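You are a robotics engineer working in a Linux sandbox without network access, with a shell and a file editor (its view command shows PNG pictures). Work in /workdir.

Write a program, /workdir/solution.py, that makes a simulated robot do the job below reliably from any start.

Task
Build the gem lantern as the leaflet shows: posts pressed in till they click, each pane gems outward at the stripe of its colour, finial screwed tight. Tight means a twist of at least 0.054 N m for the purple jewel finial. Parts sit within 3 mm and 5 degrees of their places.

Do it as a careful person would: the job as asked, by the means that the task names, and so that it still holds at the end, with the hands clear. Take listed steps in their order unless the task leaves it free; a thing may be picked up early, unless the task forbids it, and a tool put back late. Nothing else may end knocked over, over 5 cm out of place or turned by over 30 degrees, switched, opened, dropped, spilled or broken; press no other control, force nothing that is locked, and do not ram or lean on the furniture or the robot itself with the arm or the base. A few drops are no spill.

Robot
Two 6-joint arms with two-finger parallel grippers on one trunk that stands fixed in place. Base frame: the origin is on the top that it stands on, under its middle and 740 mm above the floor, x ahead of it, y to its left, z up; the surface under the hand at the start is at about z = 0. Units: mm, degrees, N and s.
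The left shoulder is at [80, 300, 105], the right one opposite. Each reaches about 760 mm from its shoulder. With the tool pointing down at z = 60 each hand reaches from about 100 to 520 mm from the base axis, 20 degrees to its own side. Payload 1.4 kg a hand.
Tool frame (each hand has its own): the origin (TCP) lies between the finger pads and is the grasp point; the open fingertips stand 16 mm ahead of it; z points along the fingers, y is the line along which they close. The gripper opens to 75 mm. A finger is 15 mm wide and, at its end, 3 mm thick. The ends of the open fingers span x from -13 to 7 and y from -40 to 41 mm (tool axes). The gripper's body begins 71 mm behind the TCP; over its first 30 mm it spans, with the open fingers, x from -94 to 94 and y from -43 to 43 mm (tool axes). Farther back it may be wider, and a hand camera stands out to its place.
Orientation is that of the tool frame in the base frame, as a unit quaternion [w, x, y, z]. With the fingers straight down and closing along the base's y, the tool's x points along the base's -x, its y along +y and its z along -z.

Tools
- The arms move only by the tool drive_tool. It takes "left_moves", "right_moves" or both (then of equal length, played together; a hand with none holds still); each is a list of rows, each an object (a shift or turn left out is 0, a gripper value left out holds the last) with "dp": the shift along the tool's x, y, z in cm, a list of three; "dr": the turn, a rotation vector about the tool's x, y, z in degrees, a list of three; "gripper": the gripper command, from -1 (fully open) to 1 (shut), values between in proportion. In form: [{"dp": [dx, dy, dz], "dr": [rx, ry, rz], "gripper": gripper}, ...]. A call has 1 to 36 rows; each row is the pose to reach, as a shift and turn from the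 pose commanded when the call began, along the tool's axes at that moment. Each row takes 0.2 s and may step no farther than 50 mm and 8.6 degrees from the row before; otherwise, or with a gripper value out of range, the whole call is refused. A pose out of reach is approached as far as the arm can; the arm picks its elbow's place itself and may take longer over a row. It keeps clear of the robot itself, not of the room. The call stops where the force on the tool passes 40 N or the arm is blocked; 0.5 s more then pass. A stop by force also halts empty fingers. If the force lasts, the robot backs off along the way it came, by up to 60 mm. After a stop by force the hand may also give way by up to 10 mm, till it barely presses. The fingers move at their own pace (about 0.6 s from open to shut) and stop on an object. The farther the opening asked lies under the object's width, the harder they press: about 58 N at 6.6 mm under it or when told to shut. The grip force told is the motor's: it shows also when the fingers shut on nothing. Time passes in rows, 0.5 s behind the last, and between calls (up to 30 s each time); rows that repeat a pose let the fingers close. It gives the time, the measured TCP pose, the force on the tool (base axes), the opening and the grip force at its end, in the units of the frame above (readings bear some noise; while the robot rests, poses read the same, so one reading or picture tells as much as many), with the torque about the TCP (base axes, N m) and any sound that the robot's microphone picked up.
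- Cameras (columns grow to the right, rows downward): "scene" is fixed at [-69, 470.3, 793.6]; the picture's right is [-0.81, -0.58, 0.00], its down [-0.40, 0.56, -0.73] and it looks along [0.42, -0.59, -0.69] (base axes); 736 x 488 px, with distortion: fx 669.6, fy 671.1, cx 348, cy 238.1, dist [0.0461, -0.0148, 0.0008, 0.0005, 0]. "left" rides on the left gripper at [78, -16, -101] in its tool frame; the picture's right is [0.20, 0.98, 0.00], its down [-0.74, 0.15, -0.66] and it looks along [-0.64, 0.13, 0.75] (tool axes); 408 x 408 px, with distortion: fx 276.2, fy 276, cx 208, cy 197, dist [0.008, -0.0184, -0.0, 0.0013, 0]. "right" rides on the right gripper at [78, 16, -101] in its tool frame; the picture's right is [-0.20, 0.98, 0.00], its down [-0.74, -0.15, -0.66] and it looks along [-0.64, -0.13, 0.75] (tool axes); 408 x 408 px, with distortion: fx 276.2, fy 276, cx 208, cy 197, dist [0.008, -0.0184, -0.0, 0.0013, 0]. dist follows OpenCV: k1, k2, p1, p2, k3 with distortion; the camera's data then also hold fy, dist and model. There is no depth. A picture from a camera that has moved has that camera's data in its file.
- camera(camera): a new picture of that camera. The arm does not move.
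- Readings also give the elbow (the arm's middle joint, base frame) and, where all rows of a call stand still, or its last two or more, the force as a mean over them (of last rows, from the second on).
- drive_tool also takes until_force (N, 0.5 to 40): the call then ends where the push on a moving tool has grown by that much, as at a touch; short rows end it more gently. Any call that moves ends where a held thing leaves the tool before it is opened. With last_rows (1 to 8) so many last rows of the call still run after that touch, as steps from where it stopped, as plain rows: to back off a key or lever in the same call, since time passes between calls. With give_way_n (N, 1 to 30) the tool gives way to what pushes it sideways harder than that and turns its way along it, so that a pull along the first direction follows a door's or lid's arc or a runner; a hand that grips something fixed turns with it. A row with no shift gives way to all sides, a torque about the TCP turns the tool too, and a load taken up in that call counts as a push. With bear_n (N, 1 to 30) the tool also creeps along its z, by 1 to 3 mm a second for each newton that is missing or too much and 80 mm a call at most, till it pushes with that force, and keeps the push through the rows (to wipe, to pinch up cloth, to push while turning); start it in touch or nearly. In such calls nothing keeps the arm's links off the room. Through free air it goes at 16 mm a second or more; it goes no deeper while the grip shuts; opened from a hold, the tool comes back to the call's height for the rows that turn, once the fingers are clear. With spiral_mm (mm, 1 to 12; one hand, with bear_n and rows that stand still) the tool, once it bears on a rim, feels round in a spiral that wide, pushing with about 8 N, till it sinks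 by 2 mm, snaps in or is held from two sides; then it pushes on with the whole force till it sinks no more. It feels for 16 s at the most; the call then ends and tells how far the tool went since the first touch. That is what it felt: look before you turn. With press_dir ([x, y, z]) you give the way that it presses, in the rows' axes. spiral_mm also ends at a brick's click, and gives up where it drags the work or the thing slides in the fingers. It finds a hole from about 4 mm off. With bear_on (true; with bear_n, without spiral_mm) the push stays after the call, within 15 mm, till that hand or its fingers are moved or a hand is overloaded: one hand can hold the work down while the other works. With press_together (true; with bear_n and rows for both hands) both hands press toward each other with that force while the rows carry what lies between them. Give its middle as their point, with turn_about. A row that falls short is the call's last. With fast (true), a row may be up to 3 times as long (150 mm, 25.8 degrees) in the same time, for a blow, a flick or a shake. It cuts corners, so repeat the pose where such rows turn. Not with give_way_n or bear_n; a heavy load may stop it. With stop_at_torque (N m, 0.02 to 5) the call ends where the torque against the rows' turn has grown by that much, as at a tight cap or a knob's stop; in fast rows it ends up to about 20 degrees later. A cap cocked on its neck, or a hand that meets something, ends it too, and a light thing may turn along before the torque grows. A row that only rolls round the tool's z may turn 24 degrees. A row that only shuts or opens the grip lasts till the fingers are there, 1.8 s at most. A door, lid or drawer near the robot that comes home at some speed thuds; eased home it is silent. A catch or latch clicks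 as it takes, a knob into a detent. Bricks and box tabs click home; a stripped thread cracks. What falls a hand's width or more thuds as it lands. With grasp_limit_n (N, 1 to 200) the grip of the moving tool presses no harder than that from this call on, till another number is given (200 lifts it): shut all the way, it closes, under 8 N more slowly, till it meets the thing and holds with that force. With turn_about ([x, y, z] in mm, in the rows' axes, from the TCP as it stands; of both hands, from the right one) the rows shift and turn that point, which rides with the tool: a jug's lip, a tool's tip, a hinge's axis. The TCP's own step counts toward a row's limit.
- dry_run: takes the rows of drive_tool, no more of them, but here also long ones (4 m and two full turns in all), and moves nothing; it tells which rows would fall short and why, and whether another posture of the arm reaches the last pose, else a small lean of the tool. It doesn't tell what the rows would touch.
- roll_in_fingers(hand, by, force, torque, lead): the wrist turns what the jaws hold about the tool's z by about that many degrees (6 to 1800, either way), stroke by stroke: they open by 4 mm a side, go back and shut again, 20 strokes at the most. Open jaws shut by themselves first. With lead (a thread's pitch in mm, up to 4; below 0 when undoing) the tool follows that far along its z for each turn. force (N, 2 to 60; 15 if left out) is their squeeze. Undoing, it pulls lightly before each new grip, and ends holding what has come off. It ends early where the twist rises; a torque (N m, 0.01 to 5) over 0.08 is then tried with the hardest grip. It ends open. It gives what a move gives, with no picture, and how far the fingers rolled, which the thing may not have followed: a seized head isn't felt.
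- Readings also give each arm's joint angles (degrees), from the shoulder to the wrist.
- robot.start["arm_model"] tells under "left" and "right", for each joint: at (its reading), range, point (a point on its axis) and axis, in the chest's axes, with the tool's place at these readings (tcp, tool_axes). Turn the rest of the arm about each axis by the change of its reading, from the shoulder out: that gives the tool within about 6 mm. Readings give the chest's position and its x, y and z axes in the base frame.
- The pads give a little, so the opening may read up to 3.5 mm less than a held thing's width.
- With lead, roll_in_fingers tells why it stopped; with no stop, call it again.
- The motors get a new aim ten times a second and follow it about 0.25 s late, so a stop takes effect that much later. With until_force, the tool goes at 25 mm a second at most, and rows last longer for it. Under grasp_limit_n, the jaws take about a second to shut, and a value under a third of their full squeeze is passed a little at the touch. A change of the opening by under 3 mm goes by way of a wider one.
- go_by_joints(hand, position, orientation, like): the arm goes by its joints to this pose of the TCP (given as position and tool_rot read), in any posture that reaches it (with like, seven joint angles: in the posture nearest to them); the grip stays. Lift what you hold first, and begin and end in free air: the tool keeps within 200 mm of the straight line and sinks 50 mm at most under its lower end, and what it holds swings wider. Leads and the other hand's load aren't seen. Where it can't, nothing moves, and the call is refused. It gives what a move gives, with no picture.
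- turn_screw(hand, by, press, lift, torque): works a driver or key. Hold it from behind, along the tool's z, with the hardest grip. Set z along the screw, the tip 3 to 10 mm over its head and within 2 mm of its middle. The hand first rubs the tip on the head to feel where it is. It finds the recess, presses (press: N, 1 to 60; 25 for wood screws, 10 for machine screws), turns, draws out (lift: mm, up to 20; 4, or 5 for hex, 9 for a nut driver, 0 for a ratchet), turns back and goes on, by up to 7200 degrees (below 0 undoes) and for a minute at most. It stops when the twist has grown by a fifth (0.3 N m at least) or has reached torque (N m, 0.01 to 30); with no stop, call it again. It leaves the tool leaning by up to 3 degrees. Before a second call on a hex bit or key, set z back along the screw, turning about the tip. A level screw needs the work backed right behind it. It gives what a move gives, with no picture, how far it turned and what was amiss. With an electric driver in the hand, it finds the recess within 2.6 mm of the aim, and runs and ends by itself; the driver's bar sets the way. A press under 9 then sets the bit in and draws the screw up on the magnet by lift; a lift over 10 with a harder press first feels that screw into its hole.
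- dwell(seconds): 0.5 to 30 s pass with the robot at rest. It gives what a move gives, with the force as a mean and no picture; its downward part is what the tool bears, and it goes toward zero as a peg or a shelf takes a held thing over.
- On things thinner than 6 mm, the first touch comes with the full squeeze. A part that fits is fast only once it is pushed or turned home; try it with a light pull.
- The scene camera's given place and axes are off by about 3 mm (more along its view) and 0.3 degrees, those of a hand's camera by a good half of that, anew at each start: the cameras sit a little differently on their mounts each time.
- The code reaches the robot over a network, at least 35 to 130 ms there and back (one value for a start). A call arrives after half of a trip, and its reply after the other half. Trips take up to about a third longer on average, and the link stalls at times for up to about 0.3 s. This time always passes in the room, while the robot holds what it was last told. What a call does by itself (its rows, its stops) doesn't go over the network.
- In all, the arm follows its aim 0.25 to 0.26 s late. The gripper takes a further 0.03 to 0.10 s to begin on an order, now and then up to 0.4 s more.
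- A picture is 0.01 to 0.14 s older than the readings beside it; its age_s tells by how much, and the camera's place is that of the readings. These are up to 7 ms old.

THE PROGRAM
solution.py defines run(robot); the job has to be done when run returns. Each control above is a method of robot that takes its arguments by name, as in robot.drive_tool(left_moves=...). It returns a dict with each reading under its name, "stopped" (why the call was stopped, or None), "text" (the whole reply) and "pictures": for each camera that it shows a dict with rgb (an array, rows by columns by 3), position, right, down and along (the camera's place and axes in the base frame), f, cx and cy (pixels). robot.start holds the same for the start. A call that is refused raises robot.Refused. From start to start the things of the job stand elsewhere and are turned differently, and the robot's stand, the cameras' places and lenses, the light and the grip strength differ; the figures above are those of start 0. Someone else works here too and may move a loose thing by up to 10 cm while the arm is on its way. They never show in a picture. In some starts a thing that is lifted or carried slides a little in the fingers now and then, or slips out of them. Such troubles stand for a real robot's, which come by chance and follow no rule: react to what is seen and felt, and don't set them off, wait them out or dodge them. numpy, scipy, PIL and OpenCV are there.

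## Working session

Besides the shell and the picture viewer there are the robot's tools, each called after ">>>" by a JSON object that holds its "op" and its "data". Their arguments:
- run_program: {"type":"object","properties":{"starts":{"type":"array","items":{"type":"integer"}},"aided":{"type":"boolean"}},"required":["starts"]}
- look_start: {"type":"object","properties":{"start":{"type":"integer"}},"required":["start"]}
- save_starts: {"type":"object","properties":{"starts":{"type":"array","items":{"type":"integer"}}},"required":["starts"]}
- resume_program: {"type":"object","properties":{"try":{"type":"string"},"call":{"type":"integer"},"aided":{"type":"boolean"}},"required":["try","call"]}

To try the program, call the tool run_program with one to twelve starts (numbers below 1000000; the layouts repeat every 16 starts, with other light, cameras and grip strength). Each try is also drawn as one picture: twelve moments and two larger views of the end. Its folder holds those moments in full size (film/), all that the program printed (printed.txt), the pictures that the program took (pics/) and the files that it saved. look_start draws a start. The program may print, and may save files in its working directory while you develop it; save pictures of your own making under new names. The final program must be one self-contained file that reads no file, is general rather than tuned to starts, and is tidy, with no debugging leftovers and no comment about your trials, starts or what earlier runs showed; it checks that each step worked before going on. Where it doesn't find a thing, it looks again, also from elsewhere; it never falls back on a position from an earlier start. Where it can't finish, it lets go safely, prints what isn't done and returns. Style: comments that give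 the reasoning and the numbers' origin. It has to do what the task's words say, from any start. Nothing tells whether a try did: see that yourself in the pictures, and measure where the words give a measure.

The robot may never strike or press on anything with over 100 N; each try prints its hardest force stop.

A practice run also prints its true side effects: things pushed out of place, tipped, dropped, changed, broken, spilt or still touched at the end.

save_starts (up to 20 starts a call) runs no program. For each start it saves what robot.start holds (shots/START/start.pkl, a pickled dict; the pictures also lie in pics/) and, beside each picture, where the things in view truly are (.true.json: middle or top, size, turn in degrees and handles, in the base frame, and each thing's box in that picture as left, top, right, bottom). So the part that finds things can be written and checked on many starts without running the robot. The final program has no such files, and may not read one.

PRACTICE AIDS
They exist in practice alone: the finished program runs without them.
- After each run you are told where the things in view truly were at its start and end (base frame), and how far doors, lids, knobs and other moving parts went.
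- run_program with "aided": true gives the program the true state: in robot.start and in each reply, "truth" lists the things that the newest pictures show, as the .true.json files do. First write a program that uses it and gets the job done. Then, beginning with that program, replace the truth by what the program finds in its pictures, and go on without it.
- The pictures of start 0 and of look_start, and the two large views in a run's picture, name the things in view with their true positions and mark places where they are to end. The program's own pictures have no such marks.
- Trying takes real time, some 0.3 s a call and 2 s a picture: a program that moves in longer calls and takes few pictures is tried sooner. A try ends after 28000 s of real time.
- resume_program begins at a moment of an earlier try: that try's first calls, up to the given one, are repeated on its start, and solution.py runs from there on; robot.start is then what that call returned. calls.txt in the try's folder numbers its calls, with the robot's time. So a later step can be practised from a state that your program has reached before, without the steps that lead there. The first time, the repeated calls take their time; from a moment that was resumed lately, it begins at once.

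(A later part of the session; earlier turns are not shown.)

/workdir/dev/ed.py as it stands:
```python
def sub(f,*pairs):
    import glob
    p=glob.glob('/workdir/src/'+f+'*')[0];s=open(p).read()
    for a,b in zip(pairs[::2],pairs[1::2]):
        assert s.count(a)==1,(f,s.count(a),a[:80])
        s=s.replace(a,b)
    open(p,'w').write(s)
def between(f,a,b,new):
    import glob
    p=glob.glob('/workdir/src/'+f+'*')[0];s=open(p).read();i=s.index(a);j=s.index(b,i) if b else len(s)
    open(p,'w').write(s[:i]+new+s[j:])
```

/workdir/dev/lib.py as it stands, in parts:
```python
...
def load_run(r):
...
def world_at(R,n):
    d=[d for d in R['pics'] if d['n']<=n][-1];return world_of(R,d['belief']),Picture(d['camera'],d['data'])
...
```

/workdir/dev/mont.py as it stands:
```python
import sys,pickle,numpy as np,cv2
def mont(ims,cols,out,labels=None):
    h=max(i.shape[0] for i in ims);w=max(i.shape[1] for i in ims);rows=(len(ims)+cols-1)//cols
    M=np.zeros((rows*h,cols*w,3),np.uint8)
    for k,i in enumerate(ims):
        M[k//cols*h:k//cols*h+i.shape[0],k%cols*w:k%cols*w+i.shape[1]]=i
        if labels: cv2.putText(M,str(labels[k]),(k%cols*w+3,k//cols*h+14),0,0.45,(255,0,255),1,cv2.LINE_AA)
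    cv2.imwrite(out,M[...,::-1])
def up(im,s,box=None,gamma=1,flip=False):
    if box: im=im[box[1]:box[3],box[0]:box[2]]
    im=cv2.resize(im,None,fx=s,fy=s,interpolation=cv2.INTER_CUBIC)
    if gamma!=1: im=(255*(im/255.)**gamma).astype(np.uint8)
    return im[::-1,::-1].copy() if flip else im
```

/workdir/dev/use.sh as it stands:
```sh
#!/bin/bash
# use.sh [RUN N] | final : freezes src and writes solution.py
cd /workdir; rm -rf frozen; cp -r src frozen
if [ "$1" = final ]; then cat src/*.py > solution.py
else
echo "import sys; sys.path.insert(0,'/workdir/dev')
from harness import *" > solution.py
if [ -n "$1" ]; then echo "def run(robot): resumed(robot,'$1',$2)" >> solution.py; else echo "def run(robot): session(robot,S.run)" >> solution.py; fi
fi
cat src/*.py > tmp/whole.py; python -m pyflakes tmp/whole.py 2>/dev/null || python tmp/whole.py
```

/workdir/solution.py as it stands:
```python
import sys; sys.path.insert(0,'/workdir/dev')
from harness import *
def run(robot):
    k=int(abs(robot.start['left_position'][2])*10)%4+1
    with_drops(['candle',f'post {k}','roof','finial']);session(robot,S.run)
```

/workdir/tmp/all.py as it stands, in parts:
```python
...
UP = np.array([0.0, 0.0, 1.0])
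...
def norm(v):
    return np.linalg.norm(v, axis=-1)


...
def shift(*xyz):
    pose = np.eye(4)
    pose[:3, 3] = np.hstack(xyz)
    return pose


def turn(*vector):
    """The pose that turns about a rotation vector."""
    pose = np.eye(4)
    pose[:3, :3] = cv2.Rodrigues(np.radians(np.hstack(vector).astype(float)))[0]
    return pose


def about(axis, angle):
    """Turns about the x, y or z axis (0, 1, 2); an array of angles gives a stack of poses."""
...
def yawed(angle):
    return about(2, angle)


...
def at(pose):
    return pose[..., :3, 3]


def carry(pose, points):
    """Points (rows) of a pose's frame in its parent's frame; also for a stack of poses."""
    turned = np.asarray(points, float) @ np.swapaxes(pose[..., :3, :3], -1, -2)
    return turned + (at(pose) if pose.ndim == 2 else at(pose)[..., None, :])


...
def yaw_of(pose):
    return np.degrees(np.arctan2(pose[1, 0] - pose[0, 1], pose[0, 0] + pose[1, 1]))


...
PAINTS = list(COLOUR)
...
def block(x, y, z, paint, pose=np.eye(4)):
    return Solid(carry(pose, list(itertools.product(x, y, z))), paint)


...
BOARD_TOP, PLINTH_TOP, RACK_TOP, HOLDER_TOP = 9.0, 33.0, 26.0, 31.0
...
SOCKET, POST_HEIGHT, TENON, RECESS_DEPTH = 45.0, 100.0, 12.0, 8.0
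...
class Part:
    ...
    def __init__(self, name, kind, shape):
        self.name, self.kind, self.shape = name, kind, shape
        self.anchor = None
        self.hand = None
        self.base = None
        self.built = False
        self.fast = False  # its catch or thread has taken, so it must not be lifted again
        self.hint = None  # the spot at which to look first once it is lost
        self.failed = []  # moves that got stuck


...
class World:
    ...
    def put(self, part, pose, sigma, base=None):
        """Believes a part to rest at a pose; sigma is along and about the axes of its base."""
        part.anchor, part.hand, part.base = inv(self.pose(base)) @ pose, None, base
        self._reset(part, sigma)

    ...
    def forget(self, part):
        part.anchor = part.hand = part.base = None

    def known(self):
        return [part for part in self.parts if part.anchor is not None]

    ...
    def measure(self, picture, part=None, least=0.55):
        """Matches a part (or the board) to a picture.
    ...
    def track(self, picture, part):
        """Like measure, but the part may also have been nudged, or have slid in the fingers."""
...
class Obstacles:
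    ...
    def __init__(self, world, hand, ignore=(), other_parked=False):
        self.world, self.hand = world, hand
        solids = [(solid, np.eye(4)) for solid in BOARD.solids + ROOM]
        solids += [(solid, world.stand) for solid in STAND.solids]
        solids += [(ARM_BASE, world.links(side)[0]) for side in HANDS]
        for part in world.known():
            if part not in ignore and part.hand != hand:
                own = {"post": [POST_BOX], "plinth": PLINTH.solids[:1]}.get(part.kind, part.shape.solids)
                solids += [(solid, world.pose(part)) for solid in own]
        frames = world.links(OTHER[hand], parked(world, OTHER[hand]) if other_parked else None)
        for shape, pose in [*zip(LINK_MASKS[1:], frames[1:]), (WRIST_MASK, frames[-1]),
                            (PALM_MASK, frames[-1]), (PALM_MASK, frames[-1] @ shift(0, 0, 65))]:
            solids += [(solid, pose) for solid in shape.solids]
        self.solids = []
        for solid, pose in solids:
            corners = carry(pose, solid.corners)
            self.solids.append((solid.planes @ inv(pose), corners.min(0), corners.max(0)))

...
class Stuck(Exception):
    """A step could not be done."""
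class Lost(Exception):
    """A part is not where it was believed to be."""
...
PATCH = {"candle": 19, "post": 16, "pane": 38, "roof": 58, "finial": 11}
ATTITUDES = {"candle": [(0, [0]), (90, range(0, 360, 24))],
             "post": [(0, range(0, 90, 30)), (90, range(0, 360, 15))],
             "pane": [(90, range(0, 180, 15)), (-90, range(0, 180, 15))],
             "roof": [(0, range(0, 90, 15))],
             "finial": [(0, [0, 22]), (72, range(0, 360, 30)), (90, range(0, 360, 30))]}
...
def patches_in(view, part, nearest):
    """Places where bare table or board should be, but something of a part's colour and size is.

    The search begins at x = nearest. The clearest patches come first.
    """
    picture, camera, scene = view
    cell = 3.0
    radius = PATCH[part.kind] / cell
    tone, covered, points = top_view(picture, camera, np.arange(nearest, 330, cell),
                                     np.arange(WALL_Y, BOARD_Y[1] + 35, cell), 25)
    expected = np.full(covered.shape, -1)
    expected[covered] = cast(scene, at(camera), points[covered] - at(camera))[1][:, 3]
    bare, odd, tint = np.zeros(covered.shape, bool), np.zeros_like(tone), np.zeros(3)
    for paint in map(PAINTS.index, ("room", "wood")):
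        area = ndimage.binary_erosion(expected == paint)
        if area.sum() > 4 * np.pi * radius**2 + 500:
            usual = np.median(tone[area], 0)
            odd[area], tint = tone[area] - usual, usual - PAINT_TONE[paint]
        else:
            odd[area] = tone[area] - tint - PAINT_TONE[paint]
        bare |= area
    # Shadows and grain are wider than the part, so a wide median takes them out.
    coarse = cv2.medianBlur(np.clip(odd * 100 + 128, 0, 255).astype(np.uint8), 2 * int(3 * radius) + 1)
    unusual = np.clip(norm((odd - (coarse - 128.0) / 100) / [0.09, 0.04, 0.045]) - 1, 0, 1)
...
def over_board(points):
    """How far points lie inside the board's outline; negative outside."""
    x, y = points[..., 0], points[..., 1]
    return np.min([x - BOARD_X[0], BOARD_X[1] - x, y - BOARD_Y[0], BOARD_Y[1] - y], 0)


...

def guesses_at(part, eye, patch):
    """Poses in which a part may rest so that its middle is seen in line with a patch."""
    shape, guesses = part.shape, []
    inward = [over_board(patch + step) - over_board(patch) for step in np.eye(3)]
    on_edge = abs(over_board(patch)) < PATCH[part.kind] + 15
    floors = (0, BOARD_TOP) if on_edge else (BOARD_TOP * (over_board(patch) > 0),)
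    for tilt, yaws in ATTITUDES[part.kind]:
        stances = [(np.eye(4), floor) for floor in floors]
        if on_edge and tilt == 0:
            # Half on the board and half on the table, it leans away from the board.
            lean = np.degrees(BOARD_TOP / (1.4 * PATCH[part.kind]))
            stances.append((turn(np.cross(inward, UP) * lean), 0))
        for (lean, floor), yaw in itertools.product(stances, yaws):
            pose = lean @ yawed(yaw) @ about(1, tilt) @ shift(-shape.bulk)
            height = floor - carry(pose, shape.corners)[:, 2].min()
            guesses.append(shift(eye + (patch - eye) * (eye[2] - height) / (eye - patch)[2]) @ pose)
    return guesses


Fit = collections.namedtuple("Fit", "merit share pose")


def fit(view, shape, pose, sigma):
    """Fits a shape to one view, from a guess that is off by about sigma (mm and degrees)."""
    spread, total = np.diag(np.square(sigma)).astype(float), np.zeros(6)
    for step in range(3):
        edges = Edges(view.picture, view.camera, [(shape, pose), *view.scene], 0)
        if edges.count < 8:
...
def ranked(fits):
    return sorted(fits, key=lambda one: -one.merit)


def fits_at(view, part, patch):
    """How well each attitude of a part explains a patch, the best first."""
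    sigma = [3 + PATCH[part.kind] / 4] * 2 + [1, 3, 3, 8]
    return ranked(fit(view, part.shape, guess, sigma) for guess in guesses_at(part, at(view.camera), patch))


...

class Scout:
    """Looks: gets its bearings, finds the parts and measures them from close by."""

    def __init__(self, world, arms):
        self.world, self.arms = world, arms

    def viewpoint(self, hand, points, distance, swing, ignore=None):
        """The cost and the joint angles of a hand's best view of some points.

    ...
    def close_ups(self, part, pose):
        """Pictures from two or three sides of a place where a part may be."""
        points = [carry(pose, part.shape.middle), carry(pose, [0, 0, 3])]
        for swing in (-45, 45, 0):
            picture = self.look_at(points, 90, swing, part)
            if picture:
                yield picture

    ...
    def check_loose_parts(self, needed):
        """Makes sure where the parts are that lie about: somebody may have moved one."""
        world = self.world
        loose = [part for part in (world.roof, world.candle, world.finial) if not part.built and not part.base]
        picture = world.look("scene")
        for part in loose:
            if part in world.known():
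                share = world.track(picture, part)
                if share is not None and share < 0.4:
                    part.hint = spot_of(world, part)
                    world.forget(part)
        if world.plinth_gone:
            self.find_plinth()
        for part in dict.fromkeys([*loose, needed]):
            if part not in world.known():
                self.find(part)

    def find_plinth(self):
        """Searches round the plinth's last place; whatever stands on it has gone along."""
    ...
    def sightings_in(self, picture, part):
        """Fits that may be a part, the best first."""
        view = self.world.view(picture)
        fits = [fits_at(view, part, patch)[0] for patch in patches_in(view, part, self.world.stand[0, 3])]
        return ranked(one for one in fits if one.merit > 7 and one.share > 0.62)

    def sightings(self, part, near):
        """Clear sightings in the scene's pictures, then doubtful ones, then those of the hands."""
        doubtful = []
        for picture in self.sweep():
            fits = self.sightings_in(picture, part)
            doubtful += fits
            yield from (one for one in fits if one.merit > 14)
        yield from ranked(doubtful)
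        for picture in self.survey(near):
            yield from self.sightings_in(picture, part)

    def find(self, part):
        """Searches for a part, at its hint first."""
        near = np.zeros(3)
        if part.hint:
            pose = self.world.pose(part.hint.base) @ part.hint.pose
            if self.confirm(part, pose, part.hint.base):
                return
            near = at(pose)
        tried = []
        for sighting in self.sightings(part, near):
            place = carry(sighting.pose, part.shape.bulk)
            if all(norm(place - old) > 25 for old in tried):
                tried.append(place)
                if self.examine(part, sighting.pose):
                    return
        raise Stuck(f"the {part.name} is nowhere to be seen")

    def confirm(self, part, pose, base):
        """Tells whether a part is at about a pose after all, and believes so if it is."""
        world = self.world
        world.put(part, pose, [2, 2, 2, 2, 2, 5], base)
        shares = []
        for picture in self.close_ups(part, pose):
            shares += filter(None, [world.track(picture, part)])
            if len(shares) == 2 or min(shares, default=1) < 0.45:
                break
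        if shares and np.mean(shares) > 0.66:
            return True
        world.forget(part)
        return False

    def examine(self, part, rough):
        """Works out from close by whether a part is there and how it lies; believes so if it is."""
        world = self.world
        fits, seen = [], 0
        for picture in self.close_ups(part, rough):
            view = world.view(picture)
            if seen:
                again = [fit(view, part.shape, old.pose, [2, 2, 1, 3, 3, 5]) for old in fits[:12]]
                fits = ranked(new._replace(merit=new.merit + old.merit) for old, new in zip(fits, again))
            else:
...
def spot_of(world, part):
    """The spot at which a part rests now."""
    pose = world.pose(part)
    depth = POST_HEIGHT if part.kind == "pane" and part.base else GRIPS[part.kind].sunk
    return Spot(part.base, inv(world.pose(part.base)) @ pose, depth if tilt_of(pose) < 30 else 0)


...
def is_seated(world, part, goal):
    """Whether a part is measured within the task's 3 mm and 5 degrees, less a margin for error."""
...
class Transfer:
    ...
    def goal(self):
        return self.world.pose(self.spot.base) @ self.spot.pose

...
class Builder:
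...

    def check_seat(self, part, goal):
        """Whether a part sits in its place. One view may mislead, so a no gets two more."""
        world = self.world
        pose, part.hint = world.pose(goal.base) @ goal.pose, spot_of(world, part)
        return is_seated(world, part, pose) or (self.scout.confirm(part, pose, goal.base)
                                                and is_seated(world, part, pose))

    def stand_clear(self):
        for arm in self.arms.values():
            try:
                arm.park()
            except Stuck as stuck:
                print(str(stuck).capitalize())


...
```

```bash
cd /workdir && n=$(grep -n "Lost the roof" runs/018_start11/out.txt | cut -d: -f1); sed -n "$((n-32)),$((n+3))p" runs/018_start11/out.txt | sed -E 's/ dcam \[[^]]*\]//; s/ sd\[[^]]*\]//; s/ +/ /g' | grep -v "board\|plinth" | cut -c1-230
```

```text
291 R release>grip 3 t500 [ 309.6 -249.5 107.1] F [ 0.2 0.1 -0.1] tz 0.02 w 16.8 g0 
292 R release>line 11 t503 [ 311.1 -249.7 157.6] F [-1.3 0.2 -1.3] tz 0.01 w 16.8 g0 
293 PIC right release>sight>look
 green pane 0.95 [ 0.4 -44.5 33.5] r[ -0. -0.4 -90.1] 
SEATED green pane True [-0.3 0.1 0.5] r[ 0.4 -0. -0.1]
294 PIC scene check_loose_parts>look
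 roof 0.93 [ 186.4 -299.8 6.9] r[ 5.3 0.2 -17.6] 
 finial 0.82 [ -16.9 -389.6 10.2] r[ 0.6 -2.2 25.2] 
 finial 0.86 [ -16.7 -389.2 10.2] r[ 1. -3.4 20.9] 
CK 294
PLAN roof [('right', 0.8, 20)]
295 R pick>travel>follow 18 t508 [ 498.3 -505.8 98.1] F [ 0.1 -0.1 -0.6] tz 0.00 w 46.2 g0 
296 PIC right pick>sight>look
 roof 0.94 [ 186.3 -299.8 7. ] r[ 5.2 0.2 -17.6] 
297 R pick>line 3 t509 [ 498.1 -506.1 97.9] F [-0.5 -0. -0.6] tz -0.01 w 46.2 g0 
298 R pick>line 8 until_force=12 t511 [ 499.7 -505.9 64. ] F [-1. 0.1 0.3] tz 0.04 w 46.2 g0 
299 PIC right pick>sight>look
 roof 0.93 [ 186.4 -299.7 7. ] r[ 5.3 0.2 -17.7] 
300 R pick>settle>line 3 t513 [ 498.5 -504.8 62.8] F [ 3.5 -1.4 0.7] tz 0.00 w 46.2 g0 
301 R pick>settle>line 3 t514 [ 499.9 -507.4 64.9] F [ 0.3 0.2 -0.4] tz 0.03 w 46.2 g0 
302 R pick>settle>line 3 t515 [ 498.2 -505.4 62.6] F [-2.6 1.3 -0.5] tz 0.02 w 46.2 g0 
303 R pick>grip 6 grasp_limit_n=200 t517 [ 498.6 -505. 62.8] F [ 0.6 -0.5 1.4] tz -0.02 w 27.4 g53 
304 R pick>bring 10 t520 [ 498.9 -505.8 90.1] F [-2.9 1.2 -1.5] tz 0.01 w 27.4 g52 
 TRUE black lantern roof [ 189. -299. 65.] 162.0 5
305 R hover>travel>follow 19 t522 [ 483. -380. 187.1] F [ 1.3 -0.1 -0.1] tz -0.06 w 0.1 g41 STOP stopped in row 8 (right hand): the held thing left the tool; the commanded pose is now the measured one stopped in row 8 (right hand)
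 TRUE black lantern roof [ 193. -254. 38.] 166.0 5
306 R back_off>grip 3 t524 [ 482.7 -380.5 186.8] F [-0.1 -0.1 0.1] tz 0.02 w 45.7 g0 
307 R back_off>line 3 t525 [ 482.7 -380.5 186.8] F [-0.1 -0.1 0. ] tz -0.02 w 45.7 g0 
! Lost the roof; looking for it
308 PIC scene check_loose_parts>look
```

```bash
cd /workdir && grep "STOP\|^! " runs/023_start32/out.txt | sed -E 's/ +/ /g' | cut -c1-150 | tail -14; cd dev && cat > e40.py <<'E'
from ed import *
between('70','def guesses_at(','Fit = collections','''def guesses_at(part, eye, patch):
    """Poses in which a part may rest so that its middle is seen in line with a patch."""

    def in_line(height):
        return eye + (patch - eye) * (eye[2] - height) / (eye - patch)[2]

    shape, guesses = part.shape, []
    inward = [over_board(patch + step) - over_board(patch) for step in np.eye(3)]
    on_edge = abs(over_board(patch)) < PATCH[part.kind] + 15
    floors = [0, BOARD_TOP] if on_edge else [BOARD_TOP * (over_board(patch) > 0)]
    # What slips over the lantern stays on the plinth; the roof stays on the posts.
    lantern = PLINTH_TOP + POST_HEIGHT * (part.kind == "roof")
    if np.abs(in_line(lantern + shape.bulk[2])[:2]).max() < 75:
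        floors.append(lantern)
    for tilt, yaws in ATTITUDES[part.kind]:
        stances = [(np.eye(4), floor) for floor in floors]
        if on_edge and tilt == 0:
            # Half on the board and half on the table, it leans away from the board.
            lean = np.degrees(BOARD_TOP / (1.4 * PATCH[part.kind]))
            stances.append((turn(np.cross(inward, UP) * lean), 0))
        for (lean, floor), yaw in itertools.product(stances, yaws):
            pose = lean @ yawed(yaw) @ about(1, tilt) @ shift(-shape.bulk)
            guesses.append(shift(in_line(floor - carry(pose, shape.corners)[:, 2].min())) @ pose)
    return guesses


''')
sub('70','for paint in map(PAINTS.index, ("room", "wood")):\n        area = ndimage.binary_erosion(expected == paint)\n        if area.sum() > 4 * np.pi * radius**2 + 500:',
 'for paint in map(PAINTS.index, ("room", "wood", "black")):\n        area = ndimage.binary_erosion(expected == paint)\n        if area.sum() > 4 * np.pi * radius**2 + 500 and PAINTS[paint] != "black":',
 'Places where bare table or board should be, but something','Places where bare table, board or plinth should be, but something')
between('75','    def find(self, part):',None,'''    def find(self, part):
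        """Searches for a part, at its hint first. Each place is examined twice at the most."""
        near = np.zeros(3)
        if part.hint:
            pose = self.world.pose(part.hint.base) @ part.hint.pose
            if self.confirm(part, pose, part.hint.base):
                return
            near = at(pose)
        tried = []
        for sighting in self.sightings(part, near):
            place = carry(sighting.pose, part.shape.bulk)
            if sum(norm(place - old) < 25 for old in tried) < 1 + (sighting.merit > CLEAR_SIGHTING):
                tried.append(place)
                if self.examine(part, sighting.pose):
                    return
        raise Stuck(f"the {part.name} is nowhere to be seen")

    def confirm(self, part, pose, base):
        """Tells whether a part is at about a pose after all, and believes so if it is."""
        world = self.world
        world.put(part, pose, [2, 2, 2, 2, 2, 5], base)
        shares = []
        for picture in self.close_ups(part, pose):
            shares += filter(None, [world.track(picture, part)])
            if len(shares) == 2 or min(shares, default=1) < 0.45:
                break
        if shares and np.mean(shares) > 0.66:
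            return True
        world.forget(part)
        return False

    def examine(self, part, rough):
        """Works out from close by whether a part is there and how it lies; believes so if it is.

        A fit counts once another view bears it out. That one may show only half of the edges, as
        glossy faces take on the colour of what they mirror.
        """
        world = self.world
        place, fits = carry(rough, part.shape.bulk), []
        for picture in self.close_ups(part, rough):
            view = world.view(picture)
            pairs = [(old, fit(view, part.shape, old.pose, [2, 2, 0.7, 3, 3, 5])) for old in fits[:12]]
            if pairs:
                old, new = max(pairs, key=lambda pair: pair[0].merit + pair[1].merit)
                if new.share > 0.5 and old.share + new.share > 1.28:
                    world.put(part, new.pose, [2, 2, 1, 2, 2, 4])
                    world.measure(picture, part)
                    return True
            patches = [patch for patch in patches_in(view, part, world.stand[0, 3])
                       if 8 < norm((patch - place)[:2]) < 40]
            for patch in (place, *patches[:1]):
                fits = ranked(fits + fits_at(view, part, patch))
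        return False


''')
sub('75','''            if part not in world.known():
                self.find(part)
''','''            if part not in world.known():
                self.find(part)
                part.hint = None
''','if one.merit > 14)','if one.merit > CLEAR_SIGHTING)',
'class Scout:','''CLEAR_SIGHTING = 14  # fits to grain, shadows or the leaflet's drawings stay under this merit


class Scout:''')
sub('50','''                solids += [(solid, world.pose(part)) for solid in own]
''','''                solids += [(solid, world.pose(part)) for solid in own]
        for part in world.parts:
            if part.hint:  # a lost part may have come to rest anywhere round there, also on top of things
                corners = carry(world.pose(part.hint.base) @ part.hint.pose, part.shape.corners)
                spans = np.c_[corners.min(0) - 50, corners.max(0) + [50, 50, 20]]
                solids.append((block(*spans, "room"), np.eye(4)))
''')
sub('40','# the spot at which to look first once it is lost','# while it is lost: the spot at which to look first')
between('95','    def check_seat(','    def stand_clear','''    def check_seat(self, part, goal):
        """Whether a part sits in its place. One view may mislead, so a no gets two more."""
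        world = self.world
        pose, seen = world.pose(goal.base) @ goal.pose, spot_of(world, part)
        if not is_seated(world, part, pose) and not self.scout.confirm(part, pose, goal.base):
            part.hint = seen
            raise Lost(part)
        return is_seated(world, part, pose)

''')
E
python e40.py && cat > t31.py <<'E'
from lib import *
def fm(P): return '%s r%s'%(at(P).round(1),np.r_[np.degrees(P[:2,2]),yaw_of(P)].round(1))
for run,name in (('023_start37','candle'),('023_start45','candle'),('023_start38','candle'),('023_start32','roof')):
    R=load_run(run);print(run)
    import re
    n0=0;n=0
    for l in open(R['dir']+'/out.txt'):
        m=re.match(r'(\d+) ',l)
        if m:n=int(m[1])
        if 'TESTDROP '+name in l: n0=n
    k=0
    for d in R['pics']:
        if d['n']>n0 and k<7:
            k+=1;w,p=world_at(R,d['n']);part=getattr(w,name);w.forget(part)
            s=Scout(w,None).sightings_in(p,part)
            print(d['n'],d['camera'],[(round(x.merit,1),round(x.share,2),fm(x.pose)) for x in s[:2]])
E
python t31.py
```

```text
! TESTDROP post 1 0.22 [-18.4 149.1 79.1] r[ -3.9 -4.1 -12.1]
! Lost the post 1; looking for it
! TESTDROP roof 0.92 [ 7.2 3.2 201. ] r[-13.2 -5.1 89.9]
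! Lost the roof; looking for it
386 R check_loose_parts>find>examine>close_ups>look_at>travel>follow 7 t708 [ 364.3 -288.3 183.2] F [ 1. -1.7 5.8] tz 0.03 w 74.9 g0 STOP stopped in r
! The right hand was stopped on its way
392 R check_loose_parts>find>examine>close_ups>look_at>travel>follow 17 t722 [ 365.6 -282.1 199.4] F [-1.3 -8.1 36.4] tz 0.02 w 74.3 g0 STOP stopped i
! The right hand was stopped on its way
398 R check_loose_parts>find>examine>close_ups>look_at>travel>follow 17 t734 [ 364.1 -284. 199.3] F [-1.6 -1.3 5.6] tz 0.02 w 74.7 g0 STOP stopped in 
! The right hand was stopped on its way
404 R check_loose_parts>find>examine>close_ups>look_at>travel>follow 17 t746 [ 366.1 -282.5 199.7] F [-1.4 -8.5 38.4] tz -0.02 w 74.5 g0 STOP stopped 
! The right hand was stopped on its way
! Gave up: the right hand was stopped on its way
! Not done: roof, finial
023_start37
57 scene []
59 right [(np.float64(54.8), 0.84, '[  8.9 -37.2  32.7] r[ 1.9 -0.6  3. ]')]
61 scene [(np.float64(17.9), 0.94, '[  9.8 -37.6  32.8] r[-2.2  1.1 -1. ]')]
64 scene [(np.float64(20.8), 1.0, '[ 10.3 -36.8  32.7] r[-2.9  0.   1.2]')]
67 scene [(np.float64(16.9), 0.94, '[  9.6 -37.6  32.8] r[-2.1  1.  -0.7]')]
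70 left []
72 left [(np.float64(53.5), 0.98, '[  9.9 -37.8  33.4] r[-1.8  1.3  2.2]')]
023_start45
64 scene []
66 right [(np.float64(51.7), 0.98, '[  0.2 -35.6  31.9] r[-1.   1.  -1.1]')]
68 scene [(np.float64(33.2), 1.0, '[  7.  -37.7   9.1] r[-2.4  2.3 -3. ]')]
71 scene []
74 scene []
77 left [(np.float64(10.2), 0.62, '[ 17.3 -28.5  53.1] r[ -45.7  -34.5 -143.3]')]
80 right [(np.float64(47.5), 1.0, '[  0.2 -32.8  32.3] r[-0.2 -0.4 -0.9]')]
023_start38
175 scene []
178 left [(np.float64(37.9), 1.0, '[ 3.  29.8 53.8] r[ 0.7 57.3 88.1]')]
180 scene []
182 scene []
184 scene []
187 right [(np.float64(7.7), 0.73, '[-99.1  84.4  30.9] r[-56.9   2.  177.6]')]
189 right [(np.float64(29.1), 0.96, '[ 6.4 32.2 50.9] r[-0.7 57.3 89.7]')]
023_start32
377 scene [(np.float64(22.7), 0.91, '[-21.8   6.  133. ] r[-2.5  2.4 -0.1]')]
379 right [(np.float64(40.4), 0.63, '[ 33.5 -33.5 130.2] r[ 3.  -4.8 55.5]')]
381 scene [(np.float64(80.6), 0.92, '[ 34.5 -34.2 132.3] r[ 5.4 -3.2 55.8]'), (np.float64(35.6), 0.64, '[-21.6   6.3 133. ] r[-4.3  1.  -0.9]')]
383 right []
385 right []
387 scene [(np.float64(32.3), 0.66, '[-21.5   6.6 133.2] r[-4.3  1.9 -0.1]')]
389 right []
```

```bash
cd /workdir/dev && cat > e41.py <<'E'
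from ed import *
sub('70','''    # What slips over the lantern stays on the plinth; the roof stays on the posts.
    lantern = PLINTH_TOP + POST_HEIGHT * (part.kind == "roof")
    if np.abs(in_line(lantern + shape.bulk[2])[:2]).max() < 75:
        floors.append(lantern)
''','''    if part.hint:  # what slips over the lantern stays on the plinth; the roof stays on the posts
        lantern = PLINTH_TOP + POST_HEIGHT * (part.kind == "roof")
        floors = ([floor for floor in floors if off_centre(floor) > 66]
                  + [lantern] * bool(off_centre(lantern) < 80)) or floors
''','''    shape, guesses = part.shape, []
    inward''','''    def off_centre(floor):
        return np.abs(in_line(floor + part.shape.bulk[2])[:2]).max()

    shape, guesses = part.shape, []
    inward''','''("room", "wood", "black")):''','''["room", "wood"] + ["black"] * bool(part.hint)):''')
E
python e41.py && sed -i 's/w.forget(part)$/w.forget(part);part.hint=part.hint or Spot(None,np.eye(4))/' t31.py && python t31.py | cut -c1-110 | grep -v '\[\]' && ./use.sh
```

```text
023_start37
59 right [(np.float64(54.8), 0.84, '[  8.9 -37.2  32.7] r[ 1.9 -0.6  3. ]')]
61 scene [(np.float64(17.9), 0.94, '[  9.8 -37.6  32.8] r[-2.2  1.1 -1. ]')]
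64 scene [(np.float64(20.8), 1.0, '[ 10.3 -36.8  32.7] r[-2.9  0.   1.2]')]
67 scene [(np.float64(16.9), 0.94, '[  9.6 -37.6  32.8] r[-2.1  1.  -0.7]')]
72 left [(np.float64(53.5), 0.98, '[  9.9 -37.8  33.4] r[-1.8  1.3  2.2]')]
023_start45
66 right [(np.float64(51.7), 0.98, '[  0.2 -35.6  31.9] r[-1.   1.  -1.1]')]
68 scene [(np.float64(32.9), 0.93, '[  0.4 -33.9  32.7] r[-2.1 -0.6 -6.8]')]
77 left [(np.float64(10.2), 0.62, '[ 17.3 -28.5  53.1] r[ -45.7  -34.5 -143.3]')]
80 right [(np.float64(47.5), 1.0, '[  0.2 -32.8  32.3] r[-0.2 -0.4 -0.9]')]
023_start38
178 left [(np.float64(37.9), 1.0, '[ 3.  29.8 53.8] r[ 0.7 57.3 88.1]')]
187 right [(np.float64(7.7), 0.73, '[-99.1  84.4  30.9] r[-56.9   2.  177.6]')]
189 right [(np.float64(29.1), 0.96, '[ 6.4 32.2 50.9] r[-0.7 57.3 89.7]')]
023_start32
377 scene [(np.float64(22.7), 0.91, '[-21.8   6.  133. ] r[-2.5  2.4 -0.1]')]
379 right [(np.float64(40.4), 0.63, '[ 33.5 -33.5 130.2] r[ 3.  -4.8 55.5]')]
381 scene [(np.float64(80.6), 0.92, '[ 34.5 -34.2 132.3] r[ 5.4 -3.2 55.8]'), (np.float64(35.6), 0.64, '[-21.6
387 scene [(np.float64(32.3), 0.66, '[-21.5   6.6 133.2] r[-4.3  1.9 -0.1]')]
```

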